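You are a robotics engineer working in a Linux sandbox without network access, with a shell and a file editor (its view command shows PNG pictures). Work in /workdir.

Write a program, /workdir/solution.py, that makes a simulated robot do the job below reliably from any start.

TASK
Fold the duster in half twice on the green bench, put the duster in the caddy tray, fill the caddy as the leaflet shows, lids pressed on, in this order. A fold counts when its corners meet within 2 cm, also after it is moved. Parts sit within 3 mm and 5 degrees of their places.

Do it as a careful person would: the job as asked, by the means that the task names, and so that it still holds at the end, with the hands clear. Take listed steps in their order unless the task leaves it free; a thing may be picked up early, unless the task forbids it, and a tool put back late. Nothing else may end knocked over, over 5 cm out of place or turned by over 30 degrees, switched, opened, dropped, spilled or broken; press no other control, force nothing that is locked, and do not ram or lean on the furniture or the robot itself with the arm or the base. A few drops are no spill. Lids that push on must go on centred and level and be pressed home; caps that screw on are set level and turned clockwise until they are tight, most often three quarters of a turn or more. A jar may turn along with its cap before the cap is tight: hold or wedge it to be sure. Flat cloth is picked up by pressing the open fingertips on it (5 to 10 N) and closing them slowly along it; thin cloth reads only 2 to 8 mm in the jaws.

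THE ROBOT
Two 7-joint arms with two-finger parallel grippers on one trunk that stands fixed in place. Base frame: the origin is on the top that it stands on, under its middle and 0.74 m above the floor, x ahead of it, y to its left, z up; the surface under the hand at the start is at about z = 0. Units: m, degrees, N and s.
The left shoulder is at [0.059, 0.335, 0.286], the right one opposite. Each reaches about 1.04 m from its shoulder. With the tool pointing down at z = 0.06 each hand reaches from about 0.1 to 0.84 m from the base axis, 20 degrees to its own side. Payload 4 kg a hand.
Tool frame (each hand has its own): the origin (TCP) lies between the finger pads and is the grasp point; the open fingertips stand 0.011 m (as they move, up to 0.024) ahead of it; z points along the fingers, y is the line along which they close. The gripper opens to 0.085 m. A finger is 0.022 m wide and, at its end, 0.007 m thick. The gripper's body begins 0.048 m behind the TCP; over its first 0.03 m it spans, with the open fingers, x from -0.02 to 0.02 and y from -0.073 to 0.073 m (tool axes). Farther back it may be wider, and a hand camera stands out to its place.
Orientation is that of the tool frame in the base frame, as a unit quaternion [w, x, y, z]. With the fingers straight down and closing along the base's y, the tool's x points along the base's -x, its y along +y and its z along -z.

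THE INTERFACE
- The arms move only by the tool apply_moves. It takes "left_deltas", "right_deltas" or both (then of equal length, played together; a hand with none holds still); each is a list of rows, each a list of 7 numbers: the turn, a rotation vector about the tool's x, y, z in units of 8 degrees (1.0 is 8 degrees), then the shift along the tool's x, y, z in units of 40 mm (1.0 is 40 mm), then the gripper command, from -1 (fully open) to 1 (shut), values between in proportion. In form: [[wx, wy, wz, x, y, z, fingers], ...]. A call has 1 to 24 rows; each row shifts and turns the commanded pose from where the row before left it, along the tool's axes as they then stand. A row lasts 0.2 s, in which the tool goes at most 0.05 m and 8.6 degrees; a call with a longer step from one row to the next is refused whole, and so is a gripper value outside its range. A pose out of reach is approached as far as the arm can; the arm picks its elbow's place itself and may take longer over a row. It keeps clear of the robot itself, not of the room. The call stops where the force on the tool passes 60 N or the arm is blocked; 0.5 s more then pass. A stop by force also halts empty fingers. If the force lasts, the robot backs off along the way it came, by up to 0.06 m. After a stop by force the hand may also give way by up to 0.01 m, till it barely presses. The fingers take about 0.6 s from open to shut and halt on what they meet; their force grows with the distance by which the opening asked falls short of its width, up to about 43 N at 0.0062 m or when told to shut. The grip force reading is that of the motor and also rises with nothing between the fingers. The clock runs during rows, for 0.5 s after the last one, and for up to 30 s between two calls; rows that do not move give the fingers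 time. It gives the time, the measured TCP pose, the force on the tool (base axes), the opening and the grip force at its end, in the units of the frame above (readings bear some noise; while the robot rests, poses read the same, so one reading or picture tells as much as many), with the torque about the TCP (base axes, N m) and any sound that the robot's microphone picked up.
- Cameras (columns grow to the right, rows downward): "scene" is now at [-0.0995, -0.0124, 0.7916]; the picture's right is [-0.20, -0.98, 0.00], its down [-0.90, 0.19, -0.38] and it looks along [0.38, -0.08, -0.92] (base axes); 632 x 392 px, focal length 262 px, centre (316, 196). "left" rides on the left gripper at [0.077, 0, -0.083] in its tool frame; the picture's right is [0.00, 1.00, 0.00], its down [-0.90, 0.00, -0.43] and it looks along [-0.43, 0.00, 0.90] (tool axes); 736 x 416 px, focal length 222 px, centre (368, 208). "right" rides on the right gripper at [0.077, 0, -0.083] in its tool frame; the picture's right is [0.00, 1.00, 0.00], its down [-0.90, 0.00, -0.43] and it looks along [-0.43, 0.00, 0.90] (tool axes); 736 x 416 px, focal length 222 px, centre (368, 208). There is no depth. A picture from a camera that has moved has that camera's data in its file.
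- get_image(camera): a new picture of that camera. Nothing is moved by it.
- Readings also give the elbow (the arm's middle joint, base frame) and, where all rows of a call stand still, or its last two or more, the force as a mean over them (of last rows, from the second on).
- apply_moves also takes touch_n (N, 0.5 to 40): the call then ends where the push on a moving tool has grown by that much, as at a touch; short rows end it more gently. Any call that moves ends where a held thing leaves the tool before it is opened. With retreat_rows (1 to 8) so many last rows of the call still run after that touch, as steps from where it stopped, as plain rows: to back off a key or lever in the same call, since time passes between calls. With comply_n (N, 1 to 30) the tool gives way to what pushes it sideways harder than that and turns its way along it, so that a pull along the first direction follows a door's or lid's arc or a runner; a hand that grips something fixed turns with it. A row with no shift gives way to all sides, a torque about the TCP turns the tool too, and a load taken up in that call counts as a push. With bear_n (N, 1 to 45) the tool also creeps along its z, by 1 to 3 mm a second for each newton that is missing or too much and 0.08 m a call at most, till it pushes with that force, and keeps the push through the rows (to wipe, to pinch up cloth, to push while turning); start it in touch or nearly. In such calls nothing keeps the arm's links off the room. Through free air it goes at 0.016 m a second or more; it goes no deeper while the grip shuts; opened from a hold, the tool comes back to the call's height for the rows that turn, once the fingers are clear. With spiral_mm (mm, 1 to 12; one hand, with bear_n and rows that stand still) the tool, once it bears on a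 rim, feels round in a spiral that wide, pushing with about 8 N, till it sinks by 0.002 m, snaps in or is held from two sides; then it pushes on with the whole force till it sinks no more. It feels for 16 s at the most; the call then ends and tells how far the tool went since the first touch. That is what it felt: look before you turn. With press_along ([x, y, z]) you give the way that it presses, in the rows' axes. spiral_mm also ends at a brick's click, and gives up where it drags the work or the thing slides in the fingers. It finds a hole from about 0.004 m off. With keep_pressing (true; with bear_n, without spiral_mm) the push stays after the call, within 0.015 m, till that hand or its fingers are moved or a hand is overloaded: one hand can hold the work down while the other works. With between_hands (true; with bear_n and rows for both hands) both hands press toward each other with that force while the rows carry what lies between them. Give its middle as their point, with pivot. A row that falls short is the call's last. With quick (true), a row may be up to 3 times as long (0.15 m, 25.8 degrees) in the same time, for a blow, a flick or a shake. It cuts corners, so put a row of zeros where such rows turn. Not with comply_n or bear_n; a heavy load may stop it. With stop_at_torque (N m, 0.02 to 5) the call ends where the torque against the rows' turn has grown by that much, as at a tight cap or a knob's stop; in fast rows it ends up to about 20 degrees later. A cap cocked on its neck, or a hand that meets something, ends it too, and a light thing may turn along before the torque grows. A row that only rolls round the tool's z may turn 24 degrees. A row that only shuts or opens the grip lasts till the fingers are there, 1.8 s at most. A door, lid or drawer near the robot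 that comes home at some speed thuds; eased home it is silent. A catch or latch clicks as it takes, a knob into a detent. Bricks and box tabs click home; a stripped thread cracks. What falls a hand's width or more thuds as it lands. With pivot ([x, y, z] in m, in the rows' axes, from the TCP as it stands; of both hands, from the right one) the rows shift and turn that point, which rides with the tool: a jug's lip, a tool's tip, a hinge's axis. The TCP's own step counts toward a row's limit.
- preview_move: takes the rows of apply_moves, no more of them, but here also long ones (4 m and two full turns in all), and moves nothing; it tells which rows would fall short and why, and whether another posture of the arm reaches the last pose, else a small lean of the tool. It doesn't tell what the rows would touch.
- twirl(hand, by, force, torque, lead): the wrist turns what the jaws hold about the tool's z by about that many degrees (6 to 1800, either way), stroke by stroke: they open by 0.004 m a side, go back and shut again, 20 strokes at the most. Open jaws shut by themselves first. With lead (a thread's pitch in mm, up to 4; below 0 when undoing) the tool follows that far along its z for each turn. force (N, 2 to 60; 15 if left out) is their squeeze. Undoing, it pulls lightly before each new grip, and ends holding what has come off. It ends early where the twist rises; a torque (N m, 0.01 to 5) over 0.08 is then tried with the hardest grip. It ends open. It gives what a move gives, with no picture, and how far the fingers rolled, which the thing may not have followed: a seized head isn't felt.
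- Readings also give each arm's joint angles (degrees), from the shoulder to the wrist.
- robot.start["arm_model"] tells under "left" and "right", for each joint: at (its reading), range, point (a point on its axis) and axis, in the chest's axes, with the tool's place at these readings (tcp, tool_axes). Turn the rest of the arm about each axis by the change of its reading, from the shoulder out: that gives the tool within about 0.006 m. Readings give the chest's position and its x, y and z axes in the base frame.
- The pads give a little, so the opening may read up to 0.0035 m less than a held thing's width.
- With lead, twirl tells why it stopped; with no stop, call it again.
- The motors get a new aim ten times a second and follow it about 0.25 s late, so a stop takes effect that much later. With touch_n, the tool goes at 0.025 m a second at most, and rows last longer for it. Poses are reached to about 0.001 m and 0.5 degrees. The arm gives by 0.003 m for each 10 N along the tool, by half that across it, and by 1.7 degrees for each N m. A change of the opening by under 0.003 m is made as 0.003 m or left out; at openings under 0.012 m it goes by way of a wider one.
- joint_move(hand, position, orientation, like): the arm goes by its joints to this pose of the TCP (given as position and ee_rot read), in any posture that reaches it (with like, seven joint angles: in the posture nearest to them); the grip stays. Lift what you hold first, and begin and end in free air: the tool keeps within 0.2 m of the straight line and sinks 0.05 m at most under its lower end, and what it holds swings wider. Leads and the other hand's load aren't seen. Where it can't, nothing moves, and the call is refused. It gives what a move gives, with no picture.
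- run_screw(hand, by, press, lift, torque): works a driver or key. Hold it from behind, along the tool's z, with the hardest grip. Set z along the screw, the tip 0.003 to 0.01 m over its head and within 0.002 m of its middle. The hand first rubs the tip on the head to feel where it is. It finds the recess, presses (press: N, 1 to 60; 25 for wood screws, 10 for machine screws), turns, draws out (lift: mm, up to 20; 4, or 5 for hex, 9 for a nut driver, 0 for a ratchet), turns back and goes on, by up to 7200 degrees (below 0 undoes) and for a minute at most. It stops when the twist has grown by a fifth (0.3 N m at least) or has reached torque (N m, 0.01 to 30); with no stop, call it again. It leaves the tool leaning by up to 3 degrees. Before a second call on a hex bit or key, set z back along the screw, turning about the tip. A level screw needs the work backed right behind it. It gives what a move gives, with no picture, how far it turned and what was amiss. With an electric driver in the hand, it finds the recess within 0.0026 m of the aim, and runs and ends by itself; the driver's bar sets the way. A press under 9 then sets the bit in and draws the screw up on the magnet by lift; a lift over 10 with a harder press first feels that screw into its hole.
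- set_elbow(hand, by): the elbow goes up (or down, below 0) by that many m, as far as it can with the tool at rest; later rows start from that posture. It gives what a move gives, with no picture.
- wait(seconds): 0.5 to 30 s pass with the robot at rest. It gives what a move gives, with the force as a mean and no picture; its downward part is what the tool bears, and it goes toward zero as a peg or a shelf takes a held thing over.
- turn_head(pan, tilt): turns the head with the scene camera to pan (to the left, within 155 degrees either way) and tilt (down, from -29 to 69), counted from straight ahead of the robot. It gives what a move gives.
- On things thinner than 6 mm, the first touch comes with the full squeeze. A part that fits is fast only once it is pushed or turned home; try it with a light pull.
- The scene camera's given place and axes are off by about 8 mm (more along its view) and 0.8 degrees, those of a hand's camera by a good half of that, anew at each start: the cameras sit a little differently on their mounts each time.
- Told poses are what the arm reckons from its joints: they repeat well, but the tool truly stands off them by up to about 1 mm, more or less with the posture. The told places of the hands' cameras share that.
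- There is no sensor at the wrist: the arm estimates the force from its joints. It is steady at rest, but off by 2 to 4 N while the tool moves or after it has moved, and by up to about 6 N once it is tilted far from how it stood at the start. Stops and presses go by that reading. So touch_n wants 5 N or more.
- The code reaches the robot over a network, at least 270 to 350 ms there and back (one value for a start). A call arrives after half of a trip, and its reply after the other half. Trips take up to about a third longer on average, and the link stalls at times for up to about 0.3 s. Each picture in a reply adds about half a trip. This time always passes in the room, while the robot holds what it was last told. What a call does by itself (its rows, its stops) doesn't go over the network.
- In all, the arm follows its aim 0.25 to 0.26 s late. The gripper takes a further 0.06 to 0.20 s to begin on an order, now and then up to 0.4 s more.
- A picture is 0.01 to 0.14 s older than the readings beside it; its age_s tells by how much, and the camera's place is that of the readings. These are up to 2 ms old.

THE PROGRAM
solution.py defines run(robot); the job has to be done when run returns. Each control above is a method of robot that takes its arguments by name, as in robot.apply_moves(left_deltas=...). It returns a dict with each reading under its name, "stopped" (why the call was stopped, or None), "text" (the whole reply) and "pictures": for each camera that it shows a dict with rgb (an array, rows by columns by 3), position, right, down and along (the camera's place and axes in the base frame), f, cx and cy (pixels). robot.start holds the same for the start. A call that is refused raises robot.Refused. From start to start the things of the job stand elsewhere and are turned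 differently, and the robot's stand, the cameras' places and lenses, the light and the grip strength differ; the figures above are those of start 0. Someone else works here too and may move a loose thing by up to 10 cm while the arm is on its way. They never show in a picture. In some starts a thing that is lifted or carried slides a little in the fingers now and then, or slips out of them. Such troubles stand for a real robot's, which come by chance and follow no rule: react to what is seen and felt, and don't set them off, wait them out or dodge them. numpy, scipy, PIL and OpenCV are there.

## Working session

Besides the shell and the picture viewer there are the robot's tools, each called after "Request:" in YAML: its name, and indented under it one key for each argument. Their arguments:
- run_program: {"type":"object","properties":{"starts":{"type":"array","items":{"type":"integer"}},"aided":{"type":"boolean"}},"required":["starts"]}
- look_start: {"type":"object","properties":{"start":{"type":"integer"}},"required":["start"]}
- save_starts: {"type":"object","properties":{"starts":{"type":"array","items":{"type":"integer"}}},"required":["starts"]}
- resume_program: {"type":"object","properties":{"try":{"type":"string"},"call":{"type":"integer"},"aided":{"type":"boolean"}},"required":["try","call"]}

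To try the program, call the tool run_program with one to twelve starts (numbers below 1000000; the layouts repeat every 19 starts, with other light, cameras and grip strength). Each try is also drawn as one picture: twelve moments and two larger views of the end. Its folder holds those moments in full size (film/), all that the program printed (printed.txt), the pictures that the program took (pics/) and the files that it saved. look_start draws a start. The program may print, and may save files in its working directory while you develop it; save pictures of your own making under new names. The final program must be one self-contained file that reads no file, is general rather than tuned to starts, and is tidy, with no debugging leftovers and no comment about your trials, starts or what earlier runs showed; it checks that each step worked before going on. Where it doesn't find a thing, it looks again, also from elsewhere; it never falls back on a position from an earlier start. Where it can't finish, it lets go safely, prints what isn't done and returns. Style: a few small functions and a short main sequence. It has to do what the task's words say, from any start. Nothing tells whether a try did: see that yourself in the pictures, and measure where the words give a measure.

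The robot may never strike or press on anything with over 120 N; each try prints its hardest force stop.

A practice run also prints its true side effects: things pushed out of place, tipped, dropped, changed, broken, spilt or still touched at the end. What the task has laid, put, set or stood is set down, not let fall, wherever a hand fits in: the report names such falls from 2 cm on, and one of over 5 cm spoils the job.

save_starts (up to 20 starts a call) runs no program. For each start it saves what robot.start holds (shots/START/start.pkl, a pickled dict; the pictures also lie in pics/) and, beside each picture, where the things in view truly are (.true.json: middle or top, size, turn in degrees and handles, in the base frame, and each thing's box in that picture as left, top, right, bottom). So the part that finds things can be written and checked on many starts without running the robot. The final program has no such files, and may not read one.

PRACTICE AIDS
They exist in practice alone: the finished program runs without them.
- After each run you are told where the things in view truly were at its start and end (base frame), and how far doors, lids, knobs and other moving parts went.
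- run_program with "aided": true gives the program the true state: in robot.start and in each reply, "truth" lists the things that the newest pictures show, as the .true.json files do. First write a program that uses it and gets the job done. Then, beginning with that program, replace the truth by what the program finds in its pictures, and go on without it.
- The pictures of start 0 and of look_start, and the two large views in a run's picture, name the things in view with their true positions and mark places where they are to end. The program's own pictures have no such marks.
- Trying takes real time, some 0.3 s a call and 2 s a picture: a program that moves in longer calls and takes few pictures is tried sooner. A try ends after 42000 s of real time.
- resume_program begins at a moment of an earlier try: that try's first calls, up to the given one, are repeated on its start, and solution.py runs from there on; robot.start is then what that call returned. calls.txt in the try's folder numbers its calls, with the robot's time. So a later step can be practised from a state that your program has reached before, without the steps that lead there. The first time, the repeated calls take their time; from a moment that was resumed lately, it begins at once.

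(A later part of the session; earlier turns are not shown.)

Request:
resume_program:
  try: "050_start151"
  call: 168
  aided: true

```text
start 151: the program ran to its end; ended at 395 s after 44 calls; force stops 0; side effects: none; picture: runs/051_start151/film.png
truly, at the start (base frame, m): duster middle [0.341, 0.354, 0.02], its own corners [[0.29, 0.325, 0.001], [0.259, 0.388, 0.008], [0.353, 0.327, 0.05], [0.395, 0.26, 0.001]], 20% lying open; green bench top [0.375, -0.135, 0.0], turned 90.0 degrees; caddy tray top [0.415, -0.078, 0.018], turned 90.0 degrees; small oil bottle middle [0.391, -0.481, 0.015], turned 0.0 degrees; small cleaner bottle middle [0.509, -0.429, 0.053], turned -2.0 degrees; small cream bottle middle [0.413, -0.37, 0.053], turned 23.0 degrees; polish tin middle [0.219, -0.016, 0.026], turned 172.0 degrees; polish tin middle [0.211, -0.095, 0.026], turned 57.0 degrees; shine brush middle [0.2, -0.347, 0.027], turned -177.0 degrees; polish knob middle [0.297, -0.395, 0.035], turned -90.0 degrees; polish lid middle [0.25, -0.267, 0.017], turned 90.0 degrees; polish lid middle [0.207, -0.188, 0.017], turned 166.0 degrees; care caddy middle [0.415, -0.157, 0.026], turned -90.0 degrees; caddy leaflet middle [0.671, -0.203, 0.133], turned -87.0 degrees; caddy board middle [0.365, -0.205, 0.006], turned -90.0 degrees
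truly, at the end (base frame, m): duster middle [0.498, 0.271, 0.002], its own corners [[0.34, 0.133, 0.001], [0.396, 0.354, 0.002], [0.66, 0.411, 0.005], [0.607, 0.135, 0.001]], 93% lying open; green bench top [0.375, -0.135, 0.0], turned 90.0 degrees; caddy tray top [0.415, -0.078, 0.018], turned 90.0 degrees; small oil bottle middle [0.391, -0.481, 0.015], turned 0.0 degrees; small cleaner bottle middle [0.509, -0.429, 0.053], turned -2.0 degrees; small cream bottle middle [0.413, -0.37, 0.053], turned 23.0 degrees; polish tin middle [0.219, -0.016, 0.026], turned 172.0 degrees; polish tin middle [0.211, -0.095, 0.026], turned 57.0 degrees; shine brush middle [0.2, -0.347, 0.027], turned -177.0 degrees; polish knob middle [0.297, -0.395, 0.035], turned -90.0 degrees; polish lid middle [0.25, -0.267, 0.017], turned 90.0 degrees; polish lid middle [0.207, -0.188, 0.017], turned 166.0 degrees; care caddy middle [0.415, -0.157, 0.026], turned -90.0 degrees; caddy board middle [0.365, -0.205, 0.006], turned -90.0 degrees; caddy leaflet middle [0.671, -0.203, 0.133], turned -87.0 degrees; leather coin purse middle [0.405, 0.546, 0.008], turned -4.0 degrees
```

Request:
resume_program:
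  try: "050_start151"
  call: 168
  aided: true

```text
start 151: the program ran to its end; ended at 402 s after 45 calls; force stops 0; side effects: none; picture: runs/052_start151/film.png
truly, at the start (base frame, m): duster middle [0.341, 0.354, 0.02], its own corners [[0.29, 0.325, 0.001], [0.259, 0.388, 0.008], [0.353, 0.327, 0.05], [0.395, 0.26, 0.001]], 20% lying open; green bench top [0.375, -0.135, 0.0], turned 90.0 degrees; caddy tray top [0.415, -0.078, 0.018], turned 90.0 degrees; small oil bottle middle [0.391, -0.481, 0.015], turned 0.0 degrees; small cleaner bottle middle [0.509, -0.429, 0.053], turned -2.0 degrees; small cream bottle middle [0.413, -0.37, 0.053], turned 23.0 degrees; polish tin middle [0.219, -0.016, 0.026], turned 172.0 degrees; polish tin middle [0.211, -0.095, 0.026], turned 57.0 degrees; shine brush middle [0.2, -0.347, 0.027], turned -177.0 degrees; polish knob middle [0.297, -0.395, 0.035], turned -90.0 degrees; polish lid middle [0.25, -0.267, 0.017], turned 90.0 degrees; polish lid middle [0.207, -0.188, 0.017], turned 166.0 degrees; care caddy middle [0.415, -0.157, 0.026], turned -90.0 degrees; caddy leaflet middle [0.671, -0.203, 0.133], turned -87.0 degrees; caddy board middle [0.365, -0.205, 0.006], turned -90.0 degrees
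truly, at the end (base frame, m): duster middle [0.34, 0.315, 0.003], its own corners [[0.146, 0.24, 0.001], [0.276, 0.416, 0.001], [0.531, 0.408, 0.005], [0.41, 0.159, 0.001]], 84% lying open; green bench top [0.375, -0.135, 0.0], turned 90.0 degrees; caddy tray top [0.415, -0.078, 0.018], turned 90.0 degrees; small oil bottle middle [0.391, -0.481, 0.015], turned 0.0 degrees; small cleaner bottle middle [0.509, -0.429, 0.053], turned -2.0 degrees; small cream bottle middle [0.413, -0.37, 0.053], turned 23.0 degrees; polish tin middle [0.219, -0.016, 0.026], turned 172.0 degrees; polish tin middle [0.211, -0.095, 0.026], turned 57.0 degrees; shine brush middle [0.2, -0.347, 0.027], turned -177.0 degrees; polish knob middle [0.297, -0.395, 0.035], turned -90.0 degrees; polish lid middle [0.25, -0.267, 0.017], turned 90.0 degrees; polish lid middle [0.207, -0.188, 0.017], turned 166.0 degrees; care caddy middle [0.415, -0.157, 0.026], turned -90.0 degrees; caddy board middle [0.365, -0.205, 0.006], turned -90.0 degrees; caddy leaflet middle [0.671, -0.203, 0.133], turned -87.0 degrees; balm tin middle [0.275, 0.546, 0.008], turned -85.0 degrees
```

```bash
cd /workdir; for d in $(ls -d runs/05[12]*); do echo $d; cut -c1-210 $d/log.txt; done
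```

```text
runs/051_start151
[  550] ACT roll8,2
[  555] VIEW 10 t 340 L None [403,345] [287,283,284,292] bl [4,28,1,14] w 22 hem 6 open 0.94 off [0,57,3,21] z[1,2,6,1] hh
[  555]   tuck 1 [296,315,2] 117 depth 28
[  560]   agree 0.99
[  584]     rolled 18 [0.0] [[-74,-227,1],[3,-16,2],[248,48,6],[204,-219,1]]
[  608]     rolled 22 [0.0] [[-81,-215,1],[0,-19,1],[241,60,5],[197,-207,1]]
[  619] VIEW 29 t 369 L None [407,339] open 0.9 off [6,71,8,22] z[1,4,5,1] hh
[  619]   drag [561,484] [650,560]
[  624]   agree 0.99
[  642]     slid 37 [0.0] [[-310,-268,1],[-254,-47,2],[12,10,1],[-43,-266,1]]
[  654] VIEW 44 t 394 L None [501,426] [278,289,292,285] bl [3,33,5,10] w 28 hem 4 open 0.93 off [2,63,2,21] z[1,2,5,1] hh
runs/052_start151
[    2] ACT turn_out30,50,70,0
[    7] VIEW 10 t 340 L None [403,345] [287,283,285,292] bl [4,28,2,14] w 21 hem 6 open 0.94 off [0,56,2,21] z[1,2,6,1] hh
[    7]   tuck 1 [296,316,2] 116 depth 29
[   10]   agree 0.99
[   32]   shut 17 [(0.002, 9)]
[   34]     pinched 18 [0.002] [[-75,-222,1],[-3,-9,1],[252,45,5],[201,-228,1]]
[   44]     up 20 [0.002] [[-84,-213,1],[-2,-18,23],[242,53,5],[194,-222,1]]
[   55]     down 22 [0.002] [[-115,-151,1],[-24,27,3],[207,116,4],[163,-160,1]]
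[   94] VIEW 30 t 378 L None [402,344] [203,287,331,320] bl [27,9,39,15] w 23 hem 27 open 0.83 off [24,19,38,24] z[1,2,5,1] hhh
[   94]   drag [307,430] [280,560]
[   97]   agree 0.99
[  112]     slid 38 [0.0] [[-135,-163,1],[-9,15,1],[250,5,5],[129,-244,1]]
[  121] VIEW 45 t 402 L None [345,460] [218,278,325,316] bl [27,8,36,13] w 25 hem 30 open 0.84 off [24,10,35,21] z[1,1,5,1] hh
```

```bash
cd /workdir; cat dev/queue.txt; cat > dev/t_r.py <<'E'
# overviews of resumed runs: t_r.py cols scale RUN...
import sys; sys.path.insert(0,'/workdir/dev')
from views import *
out=[]
for x in sys.argv[3:]:
    run=glob.glob(f'runs/{x}_start*')[0]; r=Rec(ns,run); L=open(run+'/log.txt').read()
    for n in map(int,re.findall(r'VIEW (\d+)',L)):
        P,d=pair(r,n); V=TopView(P,centre(P,d)); out.append(show(V,P[1:],d and d['own_corners'],text=f'{x}/{n}'))
k=float(sys.argv[2]); cv2.imwrite('v/a.png',cv2.resize(grid(out,int(sys.argv[1])),None,fx=k,fy=k,interpolation=cv2.INTER_AREA))
E
python3 dev/t_r.py 3 0.7 051 052; ls runs/052_start151/pics | head -40 | tr '\n' ' '
```

```text
200_left.json 200_left.png 201_scene.json 201_scene.png 202_left.json 202_left.png 203_right.json 203_right.png 204_left.json 204_left.png 208_left.json 208_left.png 210_left.json 210_left.png 213_left.json 213_left.png 219_left.json 219_left.png 221_left.json 221_left.png 223_left.json 223_left.png 230_left.json 230_left.png 232_left.json 232_left.png 235_left.json 235_left.png 240_left.json 240_left.png 246_left.json 246_left.png 248_left.json 248_left.png 
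```

View /workdir/v/a.png

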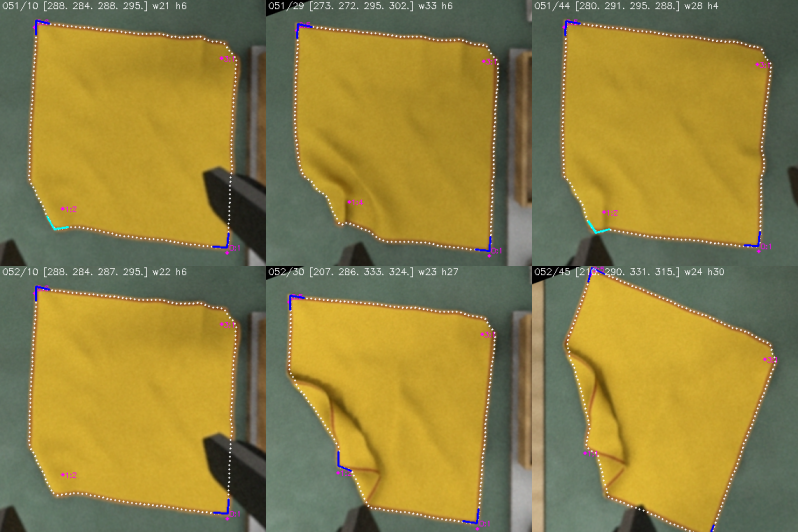

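```bash
cd /workdir; python3 - <<'E'
import re
s=open('dev/exp24.py').read()
a=s.index('def turn_out'); b=s.index('@guarded')
s=s[:a]+'''def turn_out(rig,view,p,out,inset=30,high=50,back=70,across=0,ret=0,zret=8,tilt=0):
    yaw=yaw_across(turn(Z,90*across)@out); q=p-inset/1000*out; b=back/1000
    def up(q,z,t=0): return holding(rig,[{'left':(level(q,z),yaw,t*out@heading(yaw),t*out@heading(yaw+90))}])[0]
    moves=[up(q,high/1000,tilt),up(q-.4*b*out,.55*high/1000,tilt),up(q-b*out,zret/1000,tilt)]
    more=[up(q+(ret/1000-b)*out,zret/1000,tilt),up(q+(ret/1000-b-.005)*out,.005)] if ret else []
    pinch(rig,view,up(q,0),moves+more)
    rel=lambda tag: log('    ',tag,mm([(tc(rig)[0][EX['k']]-tips_of(rig,['left'])[0])@out,tc(rig)[0][EX['k']][2]])) if rig.robot.get_image(camera='left') else 0
    carry(rig,moves[:1],.05); rel('up'); carry(rig,moves[1:],.05); rel('down')
    if more: carry(rig,more,.05); rel('back')
    rub(rig,['left'],.045,on_top(rig,['left'],4))
    with suppress(Slipped): rig.glide({'left':[shifted(rig.tool('left'),.02*Z)]},.05)
    rig.glide({'left':[raised(rig.tool('left'),.085)]},.08)
EX={}
def cnote(*a): pass
'''+s[b:].replace("log('ACT',name","EX['k']=int(k); log('ACT',name")
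open('dev/exp24.py','w').write(s)
E
bash dev/build.sh dev/notes.py dev/exp_res.py dev/exp24.py
python3 - <<'E'
import sys; sys.path.insert(0,'/workdir')
import numpy as np, solution as s
print(s.downward(0,20,0)[:,2].round(2), s.downward(0,0,20)[:,2].round(2))
E
cat > dev/queue.txt <<'E'
050_start151 1 turn_out 30 45 55 0 85 8 0
050_start151 1 turn_out 27 45 55 1 85 8 0
050_start151 1 turn_out 30 45 45 0 75 12 25
E
```

```text
DUPLICATES ['run', 'cnote']
[ 0.34  0.   -0.94] [-0.    0.34 -0.94]
```

Request:
resume_program:
  try: "050_start151"
  call: 168
  aided: true

```text
start 151: the program ran to its end; ended at 400 s after 45 calls; force stops 0; side effects: none; picture: runs/053_start151/film.png
truly, at the start (base frame, m): duster middle [0.341, 0.354, 0.02], its own corners [[0.29, 0.325, 0.001], [0.259, 0.388, 0.008], [0.353, 0.327, 0.05], [0.395, 0.26, 0.001]], 20% lying open; green bench top [0.375, -0.135, 0.0], turned 90.0 degrees; caddy tray top [0.415, -0.078, 0.018], turned 90.0 degrees; small oil bottle middle [0.391, -0.481, 0.015], turned 0.0 degrees; small cleaner bottle middle [0.509, -0.429, 0.053], turned -2.0 degrees; small cream bottle middle [0.413, -0.37, 0.053], turned 23.0 degrees; polish tin middle [0.219, -0.016, 0.026], turned 172.0 degrees; polish tin middle [0.211, -0.095, 0.026], turned 57.0 degrees; shine brush middle [0.2, -0.347, 0.027], turned -177.0 degrees; polish knob middle [0.297, -0.395, 0.035], turned -90.0 degrees; polish lid middle [0.25, -0.267, 0.017], turned 90.0 degrees; polish lid middle [0.207, -0.188, 0.017], turned 166.0 degrees; care caddy middle [0.415, -0.157, 0.026], turned -90.0 degrees; caddy leaflet middle [0.671, -0.203, 0.133], turned -87.0 degrees; caddy board middle [0.365, -0.205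, 0.006], turned -90.0 degrees
truly, at the end (base frame, m): duster middle [0.355, 0.265, 0.001], its own corners [[0.18, 0.147, 0.001], [0.24, 0.435, 0.001], [0.531, 0.382, 0.005], [0.455, 0.114, 0.001]], 99% lying open; green bench top [0.375, -0.135, 0.0], turned 90.0 degrees; caddy tray top [0.415, -0.078, 0.018], turned 90.0 degrees; small oil bottle middle [0.391, -0.481, 0.015], turned 0.0 degrees; small cleaner bottle middle [0.509, -0.429, 0.053], turned -2.0 degrees; small cream bottle middle [0.413, -0.37, 0.053], turned 23.0 degrees; polish tin middle [0.219, -0.016, 0.026], turned 172.0 degrees; polish tin middle [0.211, -0.095, 0.026], turned 57.0 degrees; shine brush middle [0.2, -0.347, 0.027], turned -177.0 degrees; polish knob middle [0.297, -0.395, 0.035], turned -90.0 degrees; polish lid middle [0.25, -0.267, 0.017], turned 90.0 degrees; polish lid middle [0.207, -0.188, 0.017], turned 166.0 degrees; care caddy middle [0.415, -0.157, 0.026], turned -90.0 degrees; caddy board middle [0.365, -0.205, 0.006], turned -90.0 degrees; caddy leaflet middle [0.671, -0.203, 0.133], turned -87.0 degrees; balm tin middle [0.275, 0.546, 0.008], turned -85.0 degrees
```

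Request:
resume_program:
  try: "050_start151"
  call: 168
  aided: true

```text
start 151: the program ran to its end; ended at 423 s after 45 calls; force stops 0; side effects: none; picture: runs/054_start151/film.png
truly, at the start (base frame, m): duster middle [0.341, 0.354, 0.02], its own corners [[0.29, 0.325, 0.001], [0.259, 0.388, 0.008], [0.353, 0.327, 0.05], [0.395, 0.26, 0.001]], 20% lying open; green bench top [0.375, -0.135, 0.0], turned 90.0 degrees; caddy tray top [0.415, -0.078, 0.018], turned 90.0 degrees; small oil bottle middle [0.391, -0.481, 0.015], turned 0.0 degrees; small cleaner bottle middle [0.509, -0.429, 0.053], turned -2.0 degrees; small cream bottle middle [0.413, -0.37, 0.053], turned 23.0 degrees; polish tin middle [0.219, -0.016, 0.026], turned 172.0 degrees; polish tin middle [0.211, -0.095, 0.026], turned 57.0 degrees; shine brush middle [0.2, -0.347, 0.027], turned -177.0 degrees; polish knob middle [0.297, -0.395, 0.035], turned -90.0 degrees; polish lid middle [0.25, -0.267, 0.017], turned 90.0 degrees; polish lid middle [0.207, -0.188, 0.017], turned 166.0 degrees; care caddy middle [0.415, -0.157, 0.026], turned -90.0 degrees; caddy leaflet middle [0.671, -0.203, 0.133], turned -87.0 degrees; caddy board middle [0.365, -0.205, 0.006], turned -90.0 degrees
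truly, at the end (base frame, m): duster middle [0.352, 0.265, 0.002], its own corners [[0.176, 0.151, 0.001], [0.239, 0.437, 0.001], [0.528, 0.379, 0.005], [0.451, 0.112, 0.001]], 99% lying open; green bench top [0.375, -0.135, 0.0], turned 90.0 degrees; caddy tray top [0.415, -0.078, 0.018], turned 90.0 degrees; small oil bottle middle [0.391, -0.481, 0.015], turned 0.0 degrees; small cleaner bottle middle [0.509, -0.429, 0.053], turned -2.0 degrees; small cream bottle middle [0.413, -0.37, 0.053], turned 23.0 degrees; polish tin middle [0.219, -0.016, 0.026], turned 172.0 degrees; polish tin middle [0.211, -0.095, 0.026], turned 57.0 degrees; shine brush middle [0.2, -0.347, 0.027], turned -177.0 degrees; polish knob middle [0.297, -0.395, 0.035], turned -90.0 degrees; polish lid middle [0.25, -0.267, 0.017], turned 90.0 degrees; polish lid middle [0.207, -0.188, 0.017], turned 166.0 degrees; care caddy middle [0.415, -0.157, 0.026], turned -90.0 degrees; caddy board middle [0.365, -0.205, 0.006], turned -90.0 degrees; caddy leaflet middle [0.671, -0.203, 0.133], turned -87.0 degrees; balm tin middle [0.275, 0.546, 0.008], turned -85.0 degrees
```

Request:
resume_program:
  try: "050_start151"
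  call: 168
  aided: true

```text
start 151: the program ran to its end; ended at 411 s after 45 calls; force stops 0; side effects: none; picture: runs/055_start151/film.png
truly, at the start (base frame, m): duster middle [0.341, 0.354, 0.02], its own corners [[0.29, 0.325, 0.001], [0.259, 0.388, 0.008], [0.353, 0.327, 0.05], [0.395, 0.26, 0.001]], 20% lying open; green bench top [0.375, -0.135, 0.0], turned 90.0 degrees; caddy tray top [0.415, -0.078, 0.018], turned 90.0 degrees; small oil bottle middle [0.391, -0.481, 0.015], turned 0.0 degrees; small cleaner bottle middle [0.509, -0.429, 0.053], turned -2.0 degrees; small cream bottle middle [0.413, -0.37, 0.053], turned 23.0 degrees; polish tin middle [0.219, -0.016, 0.026], turned 172.0 degrees; polish tin middle [0.211, -0.095, 0.026], turned 57.0 degrees; shine brush middle [0.2, -0.347, 0.027], turned -177.0 degrees; polish knob middle [0.297, -0.395, 0.035], turned -90.0 degrees; polish lid middle [0.25, -0.267, 0.017], turned 90.0 degrees; polish lid middle [0.207, -0.188, 0.017], turned 166.0 degrees; care caddy middle [0.415, -0.157, 0.026], turned -90.0 degrees; caddy leaflet middle [0.671, -0.203, 0.133], turned -87.0 degrees; caddy board middle [0.365, -0.205, 0.006], turned -90.0 degrees
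truly, at the end (base frame, m): duster middle [0.485, 0.286, 0.002], its own corners [[0.313, 0.166, 0.001], [0.397, 0.398, 0.006], [0.66, 0.409, 0.005], [0.584, 0.138, 0.001]], 95% lying open; green bench top [0.375, -0.135, 0.0], turned 90.0 degrees; caddy tray top [0.415, -0.078, 0.018], turned 90.0 degrees; small oil bottle middle [0.391, -0.481, 0.015], turned 0.0 degrees; small cleaner bottle middle [0.509, -0.429, 0.053], turned -2.0 degrees; small cream bottle middle [0.413, -0.37, 0.053], turned 23.0 degrees; polish tin middle [0.219, -0.016, 0.026], turned 172.0 degrees; polish tin middle [0.211, -0.095, 0.026], turned 57.0 degrees; shine brush middle [0.2, -0.347, 0.027], turned -177.0 degrees; polish knob middle [0.297, -0.395, 0.035], turned -90.0 degrees; polish lid middle [0.25, -0.267, 0.017], turned 90.0 degrees; polish lid middle [0.207, -0.188, 0.017], turned 166.0 degrees; care caddy middle [0.415, -0.157, 0.026], turned -90.0 degrees; caddy board middle [0.365, -0.205, 0.006], turned -90.0 degrees; caddy leaflet middle [0.671, -0.203, 0.133], turned -87.0 degrees; leather coin purse middle [0.405, 0.546, 0.008], turned -4.0 degrees
```

```bash
cd /workdir; for d in $(ls -d runs/05[345]*); do echo $d; grep -v "agree\|drag" $d/log.txt | sed 's/\[[0-9,]*\] bl.*open/open/' | cut -c9-150; done; python3 dev/t_r.py 3 0.6 053 054 055
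```

```text
runs/053_start151
ACT turn_out30,45,55,0,85,8,0
VIEW 10 t 340 L None [403,345] open 0.94 off [1,57,2,21] z[1,2,6,1] hh
  tuck 1 [295,315,2] 117 depth 28
  shut 17 [(0.002, 9)]
     up [-15,20]
     down [34,1]
     back [37,1]
VIEW 31 t 377 L None [385,371] open 0.93 off [5,15,3,21] z[1,1,5,1] hhh
VIEW 45 t 400 L None [355,422] open 0.99 off [3,2,3,21] z[1,1,5,1] hhh
runs/054_start151
ACT turn_out27,45,55,1,85,8,0
VIEW 10 t 340 L None [403,345] open 0.94 off [0,57,2,21] z[1,2,6,1] hh
  tuck 1 [296,316,2] 117 depth 29
  shut 17 [(0.0052, 10)]
     up [29,6]
     down [38,1]
     back [35,1]
VIEW 31 t 400 L None [370,387] open 0.9 off [6,34,4,23] z[1,1,5,1] hhh
VIEW 45 t 422 L None [352,421] open 0.99 off [2,4,3,22] z[1,1,5,1] hhh
runs/055_start151
ACT turn_out30,45,45,0,75,12,25
VIEW 10 t 341 L None [403,345] open 0.94 off [1,56,2,21] z[1,2,6,1] hh
  tuck 1 [296,315,2] 117 depth 28
  shut 17 [(0.0024, 9)]
     up [-3,49]
     down [-3,18]
     back [-1,14]
VIEW 31 t 385 L None [385,371] open 0.92 off [7,52,5,22] z[1,6,5,1] hh
VIEW 45 t 410 L None [487,441] open 0.95 off [2,54,1,22] z[1,6,5,1] hh
```

View /workdir/v/a.png

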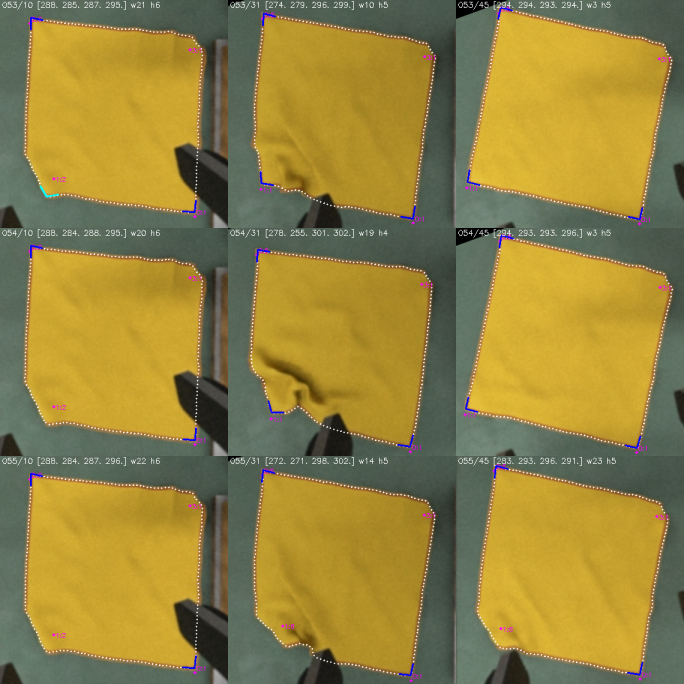

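```bash
cd /workdir; cat > dev/queue.txt <<'E'
050_start151 3 turn_out 24 40 50 0 70 8 0
050_start151 3 turn_out 27 40 50 1 70 8 0
050_start130 1 turn_out 30 45 55 0 85 8 0
050_start130 1 turn_out 27 45 55 1 85 8 0
E
```

```text
(no output)
```

Request:
resume_program:
  try: "050_start151"
  call: 168
  aided: true

```text
start 151: the program ran to its end; ended at 406 s after 45 calls; force stops 0; side effects: none; picture: runs/056_start151/film.png
truly, at the start (base frame, m): duster middle [0.341, 0.354, 0.02], its own corners [[0.29, 0.325, 0.001], [0.259, 0.388, 0.008], [0.353, 0.327, 0.05], [0.395, 0.26, 0.001]], 20% lying open; green bench top [0.375, -0.135, 0.0], turned 90.0 degrees; caddy tray top [0.415, -0.078, 0.018], turned 90.0 degrees; small oil bottle middle [0.391, -0.481, 0.015], turned 0.0 degrees; small cleaner bottle middle [0.509, -0.429, 0.053], turned -2.0 degrees; small cream bottle middle [0.413, -0.37, 0.053], turned 23.0 degrees; polish tin middle [0.219, -0.016, 0.026], turned 172.0 degrees; polish tin middle [0.211, -0.095, 0.026], turned 57.0 degrees; shine brush middle [0.2, -0.347, 0.027], turned -177.0 degrees; polish knob middle [0.297, -0.395, 0.035], turned -90.0 degrees; polish lid middle [0.25, -0.267, 0.017], turned 90.0 degrees; polish lid middle [0.207, -0.188, 0.017], turned 166.0 degrees; care caddy middle [0.415, -0.157, 0.026], turned -90.0 degrees; caddy leaflet middle [0.671, -0.203, 0.133], turned -87.0 degrees; caddy board middle [0.365, -0.205, 0.006], turned -90.0 degrees
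truly, at the end (base frame, m): duster middle [0.489, 0.296, 0.002], its own corners [[0.327, 0.162, 0.001], [0.367, 0.449, 0.001], [0.653, 0.432, 0.005], [0.599, 0.156, 0.001]], 97% lying open; green bench top [0.375, -0.135, 0.0], turned 90.0 degrees; caddy tray top [0.415, -0.078, 0.018], turned 90.0 degrees; small oil bottle middle [0.391, -0.481, 0.015], turned 0.0 degrees; small cleaner bottle middle [0.509, -0.429, 0.053], turned -2.0 degrees; small cream bottle middle [0.413, -0.37, 0.053], turned 23.0 degrees; polish tin middle [0.219, -0.016, 0.026], turned 172.0 degrees; polish tin middle [0.211, -0.095, 0.026], turned 57.0 degrees; shine brush middle [0.2, -0.347, 0.027], turned -177.0 degrees; polish knob middle [0.297, -0.395, 0.035], turned -90.0 degrees; polish lid middle [0.25, -0.267, 0.017], turned 90.0 degrees; polish lid middle [0.207, -0.188, 0.017], turned 166.0 degrees; care caddy middle [0.415, -0.157, 0.026], turned -90.0 degrees; caddy board middle [0.365, -0.205, 0.006], turned -90.0 degrees; caddy leaflet middle [0.671, -0.203, 0.133], turned -87.0 degrees; leather coin purse middle [0.405, 0.546, 0.008], turned -4.0 degrees
```

Request:
resume_program:
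  try: "050_start151"
  call: 168
  aided: true

```text
start 151: the program ran to its end; ended at 366 s after 17 calls; force stops 0; side effects: duster is still touched; picture: runs/057_start151/film.png
truly, at the start (base frame, m): duster middle [0.341, 0.354, 0.02], its own corners [[0.29, 0.325, 0.001], [0.259, 0.388, 0.008], [0.353, 0.327, 0.05], [0.395, 0.26, 0.001]], 20% lying open; green bench top [0.375, -0.135, 0.0], turned 90.0 degrees; caddy tray top [0.415, -0.078, 0.018], turned 90.0 degrees; small oil bottle middle [0.391, -0.481, 0.015], turned 0.0 degrees; small cleaner bottle middle [0.509, -0.429, 0.053], turned -2.0 degrees; small cream bottle middle [0.413, -0.37, 0.053], turned 23.0 degrees; polish tin middle [0.219, -0.016, 0.026], turned 172.0 degrees; polish tin middle [0.211, -0.095, 0.026], turned 57.0 degrees; shine brush middle [0.2, -0.347, 0.027], turned -177.0 degrees; polish knob middle [0.297, -0.395, 0.035], turned -90.0 degrees; polish lid middle [0.25, -0.267, 0.017], turned 90.0 degrees; polish lid middle [0.207, -0.188, 0.017], turned 166.0 degrees; care caddy middle [0.415, -0.157, 0.026], turned -90.0 degrees; caddy leaflet middle [0.671, -0.203, 0.133], turned -87.0 degrees; caddy board middle [0.365, -0.205, 0.006], turned -90.0 degrees
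truly, at the end (base frame, m): duster middle [0.395, 0.188, 0.002], its own corners [[0.243, 0.043, 0.001], [0.291, 0.276, 0.002], [0.545, 0.338, 0.004], [0.518, 0.06, 0.001]], 95% lying open; green bench top [0.375, -0.135, 0.0], turned 90.0 degrees; caddy tray top [0.415, -0.078, 0.018], turned 90.0 degrees; small oil bottle middle [0.391, -0.481, 0.015], turned 0.0 degrees; small cleaner bottle middle [0.509, -0.429, 0.053], turned -2.0 degrees; small cream bottle middle [0.413, -0.37, 0.053], turned 23.0 degrees; polish tin middle [0.219, -0.016, 0.026], turned 172.0 degrees; polish tin middle [0.211, -0.095, 0.026], turned 57.0 degrees; shine brush middle [0.2, -0.347, 0.027], turned -177.0 degrees; polish knob middle [0.297, -0.395, 0.035], turned -90.0 degrees; polish lid middle [0.25, -0.267, 0.017], turned 90.0 degrees; polish lid middle [0.207, -0.188, 0.017], turned 166.0 degrees; care caddy middle [0.415, -0.157, 0.026], turned -90.0 degrees; caddy board middle [0.365, -0.205, 0.006], turned -90.0 degrees; balm tin middle [0.275, 0.546, 0.008], turned -85.0 degrees; leather coin purse middle [0.405, 0.546, 0.008], turned -4.0 degrees
```

Request:
resume_program:
  try: "050_start130"
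  call: 133
  aided: true

```text
start 130: the program ran to its end; ended at 363 s after 45 calls; force stops 0; side effects: none; picture: runs/058_start130/film.png
truly, at the start (base frame, m): duster middle [0.372, 0.397, 0.021], its own corners [[0.32, 0.367, 0.001], [0.292, 0.436, 0.003], [0.402, 0.368, 0.029], [0.413, 0.305, 0.001]], 20% lying open; green bench top [0.375, -0.085, 0.0], turned 90.0 degrees; caddy tray top [0.415, -0.028, 0.018], turned 90.0 degrees; small oil bottle middle [0.309, -0.325, 0.053], turned 101.0 degrees; small cleaner bottle middle [0.486, -0.442, 0.015], turned -179.0 degrees; small cream bottle middle [0.36, -0.345, 0.053], turned -90.0 degrees; polish tin middle [0.196, 0.053, 0.023], turned 125.0 degrees; polish tin middle [0.25, -0.045, 0.026], turned -90.0 degrees; shine brush middle [0.206, -0.399, 0.025], turned 26.0 degrees; polish knob middle [0.363, -0.438, 0.014], turned -10.0 degrees; polish lid middle [0.25, -0.217, 0.017], turned 90.0 degrees; polish lid middle [0.226, -0.139, 0.017], turned -116.0 degrees; care caddy middle [0.415, -0.107, 0.026], turned -90.0 degrees; caddy board middle [0.365, -0.155, 0.006], turned -90.0 degrees; caddy leaflet middle [0.663, -0.095, 0.133], turned -87.0 degrees
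truly, at the end (base frame, m): duster middle [0.416, 0.263, 0.003], its own corners [[0.267, 0.115, 0.001], [0.302, 0.361, 0.005], [0.558, 0.418, 0.002], [0.559, 0.13, 0.001]], 90% lying open; green bench top [0.375, -0.085, 0.0], turned 90.0 degrees; caddy tray top [0.415, -0.028, 0.018], turned 90.0 degrees; small oil bottle middle [0.309, -0.325, 0.053], turned 101.0 degrees; small cleaner bottle middle [0.486, -0.442, 0.015], turned -179.0 degrees; small cream bottle middle [0.36, -0.345, 0.053], turned -90.0 degrees; polish tin middle [0.196, 0.053, 0.023], turned 125.0 degrees; polish tin middle [0.25, -0.045, 0.026], turned -90.0 degrees; shine brush middle [0.206, -0.399, 0.025], turned 26.0 degrees; polish knob middle [0.363, -0.438, 0.014], turned -10.0 degrees; polish lid middle [0.25, -0.217, 0.017], turned 90.0 degrees; polish lid middle [0.226, -0.139, 0.017], turned -116.0 degrees; care caddy middle [0.415, -0.107, 0.026], turned -90.0 degrees; caddy board middle [0.365, -0.155, 0.006], turned -90.0 degrees; caddy leaflet middle [0.663, -0.095, 0.133], turned -87.0 degrees; leather coin purse middle [0.405, 0.596, 0.008], turned -4.0 degrees
```

Request:
resume_program:
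  try: "050_start130"
  call: 133
  aided: true

```text
start 130: the program ran to its end; ended at 360 s after 45 calls; force stops 0; side effects: none; picture: runs/059_start130/film.png
truly, at the start (base frame, m): duster middle [0.372, 0.397, 0.021], its own corners [[0.32, 0.367, 0.001], [0.292, 0.436, 0.003], [0.402, 0.368, 0.029], [0.413, 0.305, 0.001]], 20% lying open; green bench top [0.375, -0.085, 0.0], turned 90.0 degrees; caddy tray top [0.415, -0.028, 0.018], turned 90.0 degrees; small oil bottle middle [0.309, -0.325, 0.053], turned 101.0 degrees; small cleaner bottle middle [0.486, -0.442, 0.015], turned -179.0 degrees; small cream bottle middle [0.36, -0.345, 0.053], turned -90.0 degrees; polish tin middle [0.196, 0.053, 0.023], turned 125.0 degrees; polish tin middle [0.25, -0.045, 0.026], turned -90.0 degrees; shine brush middle [0.206, -0.399, 0.025], turned 26.0 degrees; polish knob middle [0.363, -0.438, 0.014], turned -10.0 degrees; polish lid middle [0.25, -0.217, 0.017], turned 90.0 degrees; polish lid middle [0.226, -0.139, 0.017], turned -116.0 degrees; care caddy middle [0.415, -0.107, 0.026], turned -90.0 degrees; caddy board middle [0.365, -0.155, 0.006], turned -90.0 degrees; caddy leaflet middle [0.663, -0.095, 0.133], turned -87.0 degrees
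truly, at the end (base frame, m): duster middle [0.42, 0.26, 0.002], its own corners [[0.269, 0.114, 0.001], [0.316, 0.335, 0.001], [0.564, 0.411, 0.004], [0.561, 0.121, 0.001]], 91% lying open; green bench top [0.375, -0.085, 0.0], turned 90.0 degrees; caddy tray top [0.415, -0.028, 0.018], turned 90.0 degrees; small oil bottle middle [0.309, -0.325, 0.053], turned 101.0 degrees; small cleaner bottle middle [0.486, -0.442, 0.015], turned -179.0 degrees; small cream bottle middle [0.36, -0.345, 0.053], turned -90.0 degrees; polish tin middle [0.196, 0.053, 0.023], turned 125.0 degrees; polish tin middle [0.25, -0.045, 0.026], turned -90.0 degrees; shine brush middle [0.206, -0.399, 0.025], turned 26.0 degrees; polish knob middle [0.363, -0.438, 0.014], turned -10.0 degrees; polish lid middle [0.25, -0.217, 0.017], turned 90.0 degrees; polish lid middle [0.226, -0.139, 0.017], turned -116.0 degrees; care caddy middle [0.415, -0.107, 0.026], turned -90.0 degrees; caddy board middle [0.365, -0.155, 0.006], turned -90.0 degrees; caddy leaflet middle [0.663, -0.095, 0.133], turned -87.0 degrees; leather coin purse middle [0.405, 0.596, 0.008], turned -4.0 degrees
truly, parts that move: brown mailer right inner wall turns from 90 (shut) to 0 (open) degrees: 0 at the start, 0 to 0 on the way, 0 at the end
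```

```bash
cd /workdir; for d in $(ls -d runs/05[6789]*); do echo $d; grep -v "agree\|drag" $d/log.txt | sed 's/\[[0-9,]*\] bl.*open/open/' | cut -c9-150; done; python3 dev/t_r.py 6 0.6 056 057 058 059
```

```text
runs/056_start151
ACT turn_out24,40,50,0,70,8,0
VIEW 10 t 340 L None [403,345] open 0.94 off [1,56,2,21] z[1,2,6,1] hh
  tuck 3 [318,326,2] 117 depth 328
  shut 17 [(0.0052, 6)]
     up [-293,1]
     down [-241,1]
     back [-298,1]
VIEW 31 t 381 L None [390,368] open 0.95 off [2,19,2,22] z[1,1,5,1] hhh
VIEW 45 t 405 L None [490,452] open 0.97 off [2,9,2,21] z[1,1,5,1] hhh
runs/057_start151
ACT turn_out27,40,50,1,70,8,0
VIEW 10 t 340 L None [403,345] open 0.94 off [1,56,2,21] z[1,2,6,1] hh
  tuck 3 [316,325,2] 117 depth 328
  shut 17 [(0.0, 6)]
CRASH Traceback (most recent call last):
solution.py", line 2166, in run
 f(robot)
 ~^^^^^^^
solution.py", line 2211, in run
als()[name](rig,view,*tuck(rig,view,int(k)),*map(float,args))
~~~~~~~~~~~^^^^^^^^^^^^^^^^^^^^^^^^^^^^^^^^^^^^^^^^^^^^^^^^^^
solution.py", line 2198, in turn_out
h(rig,view,up(q,0),moves+more)
~^^^^^^^^^^^^^^^^^^^^^^^^^^^^^
solution.py", line 1681, in pinch
_on(rig, list(grips), 8)
~~~^^^^^^^^^^^^^^^^^^^^^
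solution.py", line 1670, in shut_on
e Trouble("the fingers closed on nothing")
h>.Trouble: the fingers closed on nothing

runs/058_start130
ACT turn_out30,45,55,0,85,8,0
VIEW 9 t 290 L None [501,422] open 0.87 off [4,31,3,3] z[1,1,1,1] hhh-
  tuck 1 [388,433,2] 89 depth 38
  shut 16 [(0.0076, 0)]
     up [-6,30]
     down [10,2]
     back [10,0]
VIEW 30 t 333 L None [481,447] open 0.8 0h1 3h4 2h3
VIEW 45 t 362 L None [420,364] open 0.9 off [2,29,16,1] z[1,5,2,1] hhh-
runs/059_start130
ACT turn_out27,45,55,1,85,8,0
VIEW 9 t 290 L None [501,422] open 0.87 off [4,31,3,3] z[1,1,1,1] hhh-
  tuck 1 [385,433,2] 90 depth 38
  shut 16 [(0.0045, 1)]
     up [-5,41]
     down [-6,8]
     back [-6,5]
VIEW 30 t 330 L None [488,440] open 0.87 off [2,34,11,1] z[1,1,1,1] hhh-
VIEW 45 t 359 L None [425,362] open 0.91 off [1,42,16,2] z[1,1,4,1] hhh
```

View /workdir/v/a.png

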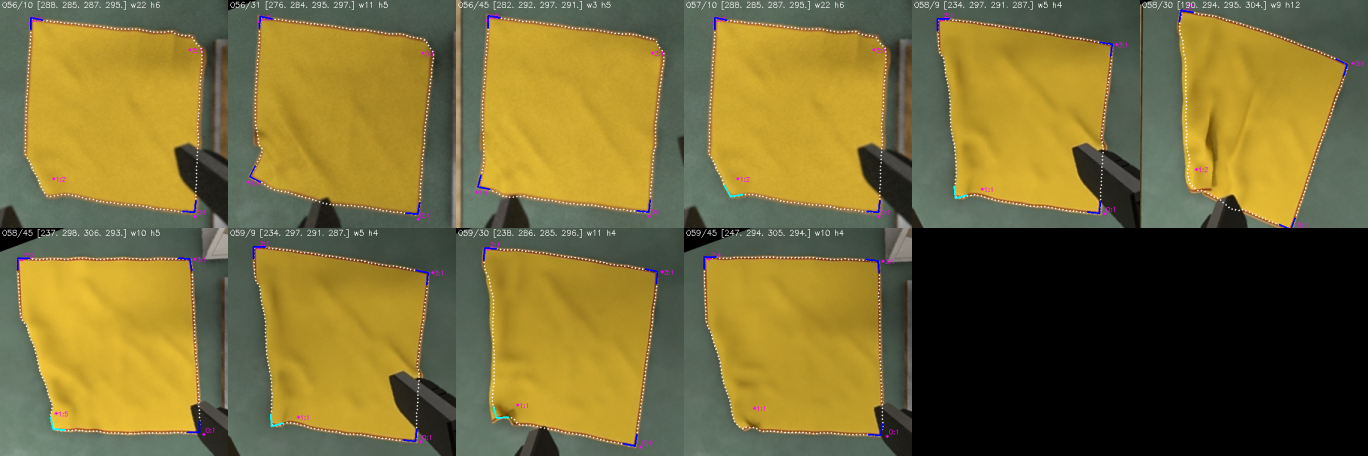

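```bash
cd /workdir; cat > dev/queue.txt <<'E'
050_start130 1 turn_out 68 105 115 0 0 8 0
050_start130 1 turn_out 72 105 115 1 0 8 0
050_start130 1 turn_out 58 75 95 0 95 8 0
E
```

```text
(no output)
```

Request:
resume_program:
  try: "050_start130"
  call: 133
  aided: true

```text
start 130: the program ran to its end; ended at 362 s after 43 calls; force stops 0; side effects: none; picture: runs/060_start130/film.png
truly, at the start (base frame, m): duster middle [0.372, 0.397, 0.021], its own corners [[0.32, 0.367, 0.001], [0.292, 0.436, 0.003], [0.402, 0.368, 0.029], [0.413, 0.305, 0.001]], 20% lying open; green bench top [0.375, -0.085, 0.0], turned 90.0 degrees; caddy tray top [0.415, -0.028, 0.018], turned 90.0 degrees; small oil bottle middle [0.309, -0.325, 0.053], turned 101.0 degrees; small cleaner bottle middle [0.486, -0.442, 0.015], turned -179.0 degrees; small cream bottle middle [0.36, -0.345, 0.053], turned -90.0 degrees; polish tin middle [0.196, 0.053, 0.023], turned 125.0 degrees; polish tin middle [0.25, -0.045, 0.026], turned -90.0 degrees; shine brush middle [0.206, -0.399, 0.025], turned 26.0 degrees; polish knob middle [0.363, -0.438, 0.014], turned -10.0 degrees; polish lid middle [0.25, -0.217, 0.017], turned 90.0 degrees; polish lid middle [0.226, -0.139, 0.017], turned -116.0 degrees; care caddy middle [0.415, -0.107, 0.026], turned -90.0 degrees; caddy board middle [0.365, -0.155, 0.006], turned -90.0 degrees; caddy leaflet middle [0.663, -0.095, 0.133], turned -87.0 degrees
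truly, at the end (base frame, m): duster middle [0.398, 0.226, 0.007], its own corners [[0.266, 0.111, 0.001], [0.278, 0.207, 0.001], [0.433, 0.419, 0.001], [0.556, 0.161, 0.001]], 59% lying open; green bench top [0.375, -0.085, 0.0], turned 90.0 degrees; caddy tray top [0.415, -0.028, 0.018], turned 90.0 degrees; small oil bottle middle [0.309, -0.325, 0.053], turned 101.0 degrees; small cleaner bottle middle [0.486, -0.442, 0.015], turned -179.0 degrees; small cream bottle middle [0.36, -0.345, 0.053], turned -90.0 degrees; polish tin middle [0.196, 0.053, 0.023], turned 125.0 degrees; polish tin middle [0.25, -0.045, 0.026], turned -90.0 degrees; shine brush middle [0.206, -0.399, 0.025], turned 26.0 degrees; polish knob middle [0.363, -0.438, 0.014], turned -10.0 degrees; polish lid middle [0.25, -0.217, 0.017], turned 90.0 degrees; polish lid middle [0.226, -0.139, 0.017], turned -116.0 degrees; care caddy middle [0.415, -0.107, 0.026], turned -90.0 degrees; caddy board middle [0.365, -0.155, 0.006], turned -90.0 degrees; caddy leaflet middle [0.663, -0.095, 0.133], turned -87.0 degrees; leather coin purse middle [0.405, 0.596, 0.008], turned -4.0 degrees
```

Request:
resume_program:
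  try: "050_start130"
  call: 133
  aided: true

```text
start 130: the program ran to its end; ended at 361 s after 42 calls; force stops 0; side effects: none; picture: runs/061_start130/film.png
truly, at the start (base frame, m): duster middle [0.372, 0.397, 0.021], its own corners [[0.32, 0.367, 0.001], [0.292, 0.436, 0.003], [0.402, 0.368, 0.029], [0.413, 0.305, 0.001]], 20% lying open; green bench top [0.375, -0.085, 0.0], turned 90.0 degrees; caddy tray top [0.415, -0.028, 0.018], turned 90.0 degrees; small oil bottle middle [0.309, -0.325, 0.053], turned 101.0 degrees; small cleaner bottle middle [0.486, -0.442, 0.015], turned -179.0 degrees; small cream bottle middle [0.36, -0.345, 0.053], turned -90.0 degrees; polish tin middle [0.196, 0.053, 0.023], turned 125.0 degrees; polish tin middle [0.25, -0.045, 0.026], turned -90.0 degrees; shine brush middle [0.206, -0.399, 0.025], turned 26.0 degrees; polish knob middle [0.363, -0.438, 0.014], turned -10.0 degrees; polish lid middle [0.25, -0.217, 0.017], turned 90.0 degrees; polish lid middle [0.226, -0.139, 0.017], turned -116.0 degrees; care caddy middle [0.415, -0.107, 0.026], turned -90.0 degrees; caddy board middle [0.365, -0.155, 0.006], turned -90.0 degrees; caddy leaflet middle [0.663, -0.095, 0.133], turned -87.0 degrees
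truly, at the end (base frame, m): duster middle [0.511, 0.328, 0.007], its own corners [[0.354, 0.313, 0.001], [0.419, 0.367, 0.001], [0.658, 0.468, 0.001], [0.608, 0.184, 0.001]], 69% lying open; green bench top [0.375, -0.085, 0.0], turned 90.0 degrees; caddy tray top [0.415, -0.028, 0.018], turned 90.0 degrees; small oil bottle middle [0.309, -0.325, 0.053], turned 101.0 degrees; small cleaner bottle middle [0.486, -0.442, 0.015], turned -179.0 degrees; small cream bottle middle [0.36, -0.345, 0.053], turned -90.0 degrees; polish tin middle [0.196, 0.053, 0.023], turned 125.0 degrees; polish tin middle [0.25, -0.045, 0.026], turned -90.0 degrees; shine brush middle [0.206, -0.399, 0.025], turned 26.0 degrees; polish knob middle [0.363, -0.438, 0.014], turned -10.0 degrees; polish lid middle [0.25, -0.217, 0.017], turned 90.0 degrees; polish lid middle [0.226, -0.139, 0.017], turned -116.0 degrees; care caddy middle [0.415, -0.107, 0.026], turned -90.0 degrees; caddy board middle [0.365, -0.155, 0.006], turned -90.0 degrees; caddy leaflet middle [0.663, -0.095, 0.133], turned -87.0 degrees; leather coin purse middle [0.405, 0.596, 0.008], turned -4.0 degrees
```

Request:
resume_program:
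  try: "050_start130"
  call: 133
  aided: true

```text
start 130: the program ran to its end; ended at 370 s after 45 calls; force stops 0; side effects: none; picture: runs/062_start130/film.png
truly, at the start (base frame, m): duster middle [0.372, 0.397, 0.021], its own corners [[0.32, 0.367, 0.001], [0.292, 0.436, 0.003], [0.402, 0.368, 0.029], [0.413, 0.305, 0.001]], 20% lying open; green bench top [0.375, -0.085, 0.0], turned 90.0 degrees; caddy tray top [0.415, -0.028, 0.018], turned 90.0 degrees; small oil bottle middle [0.309, -0.325, 0.053], turned 101.0 degrees; small cleaner bottle middle [0.486, -0.442, 0.015], turned -179.0 degrees; small cream bottle middle [0.36, -0.345, 0.053], turned -90.0 degrees; polish tin middle [0.196, 0.053, 0.023], turned 125.0 degrees; polish tin middle [0.25, -0.045, 0.026], turned -90.0 degrees; shine brush middle [0.206, -0.399, 0.025], turned 26.0 degrees; polish knob middle [0.363, -0.438, 0.014], turned -10.0 degrees; polish lid middle [0.25, -0.217, 0.017], turned 90.0 degrees; polish lid middle [0.226, -0.139, 0.017], turned -116.0 degrees; care caddy middle [0.415, -0.107, 0.026], turned -90.0 degrees; caddy board middle [0.365, -0.155, 0.006], turned -90.0 degrees; caddy leaflet middle [0.663, -0.095, 0.133], turned -87.0 degrees
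truly, at the end (base frame, m): duster middle [0.421, 0.259, 0.003], its own corners [[0.269, 0.113, 0.001], [0.305, 0.373, 0.001], [0.567, 0.41, 0.003], [0.562, 0.12, 0.001]], 94% lying open; green bench top [0.375, -0.085, 0.0], turned 90.0 degrees; caddy tray top [0.415, -0.028, 0.018], turned 90.0 degrees; small oil bottle middle [0.309, -0.325, 0.053], turned 101.0 degrees; small cleaner bottle middle [0.486, -0.442, 0.015], turned -179.0 degrees; small cream bottle middle [0.36, -0.345, 0.053], turned -90.0 degrees; polish tin middle [0.196, 0.053, 0.023], turned 125.0 degrees; polish tin middle [0.25, -0.045, 0.026], turned -90.0 degrees; shine brush middle [0.206, -0.399, 0.025], turned 26.0 degrees; polish knob middle [0.363, -0.438, 0.014], turned -10.0 degrees; polish lid middle [0.25, -0.217, 0.017], turned 90.0 degrees; polish lid middle [0.226, -0.139, 0.017], turned -116.0 degrees; care caddy middle [0.415, -0.107, 0.026], turned -90.0 degrees; caddy board middle [0.365, -0.155, 0.006], turned -90.0 degrees; caddy leaflet middle [0.663, -0.095, 0.133], turned -87.0 degrees; leather coin purse middle [0.405, 0.596, 0.008], turned -4.0 degrees
```

```bash
cd /workdir; for d in $(ls -d runs/06[012]*); do echo $d; grep -v "agree\|drag" $d/log.txt | sed 's/\[[0-9,]*\] bl.*open/open/' | cut -c9-150 | head -9; done; python3 dev/t_r.py 3 0.6 060 061 062
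```

```text
runs/060_start130
ACT turn_out68,105,115,0,0,8,0
VIEW 9 t 290 L None [501,422] open 0.87 off [4,31,3,3] z[1,1,1,1] hhh-
  tuck 1 [388,433,2] 90 depth 38
  shut 16 [(0.0028, 0)]
     up [-13,1]
     down [75,1]
VIEW 28 t 333 L None [493,422] open 0.56 0h2 0-61 3h2 2h2 1-31
VIEW 43 t 362 L None [419,343] open 0.59 0h2 3h2 2h1 1-4 1-43
runs/061_start130
ACT turn_out72,105,115,1,0,8,0
VIEW 9 t 290 L None [501,422] open 0.87 off [4,31,3,3] z[1,1,1,1] hhh-
  tuck 1 [385,433,2] 90 depth 38
  shut 17 [(0.0025, 0)]
     up [11,32]
     down [60,1]
VIEW 29 t 338 L None [473,411] open 0.62 3h3 2h1
VIEW 42 t 360 L None [526,437] open 0.69 3h2 2h2 0h2
runs/062_start130
ACT turn_out58,75,95,0,95,8,0
VIEW 9 t 289 L None [501,422] open 0.87 off [4,31,3,4] z[1,1,1,1] hhh-
  tuck 1 [385,433,2] 90 depth 38
  shut 16 [(0.0039, 0)]
     up [34,31]
     down [38,10]
     back [45,1]
VIEW 30 t 340 L None [486,429] open 0.74 0h2 3h3 2h1 1-17
VIEW 45 t 369 L None [423,365] open 0.94 off [1,24,4,1] z[1,1,3,1] hhh
```

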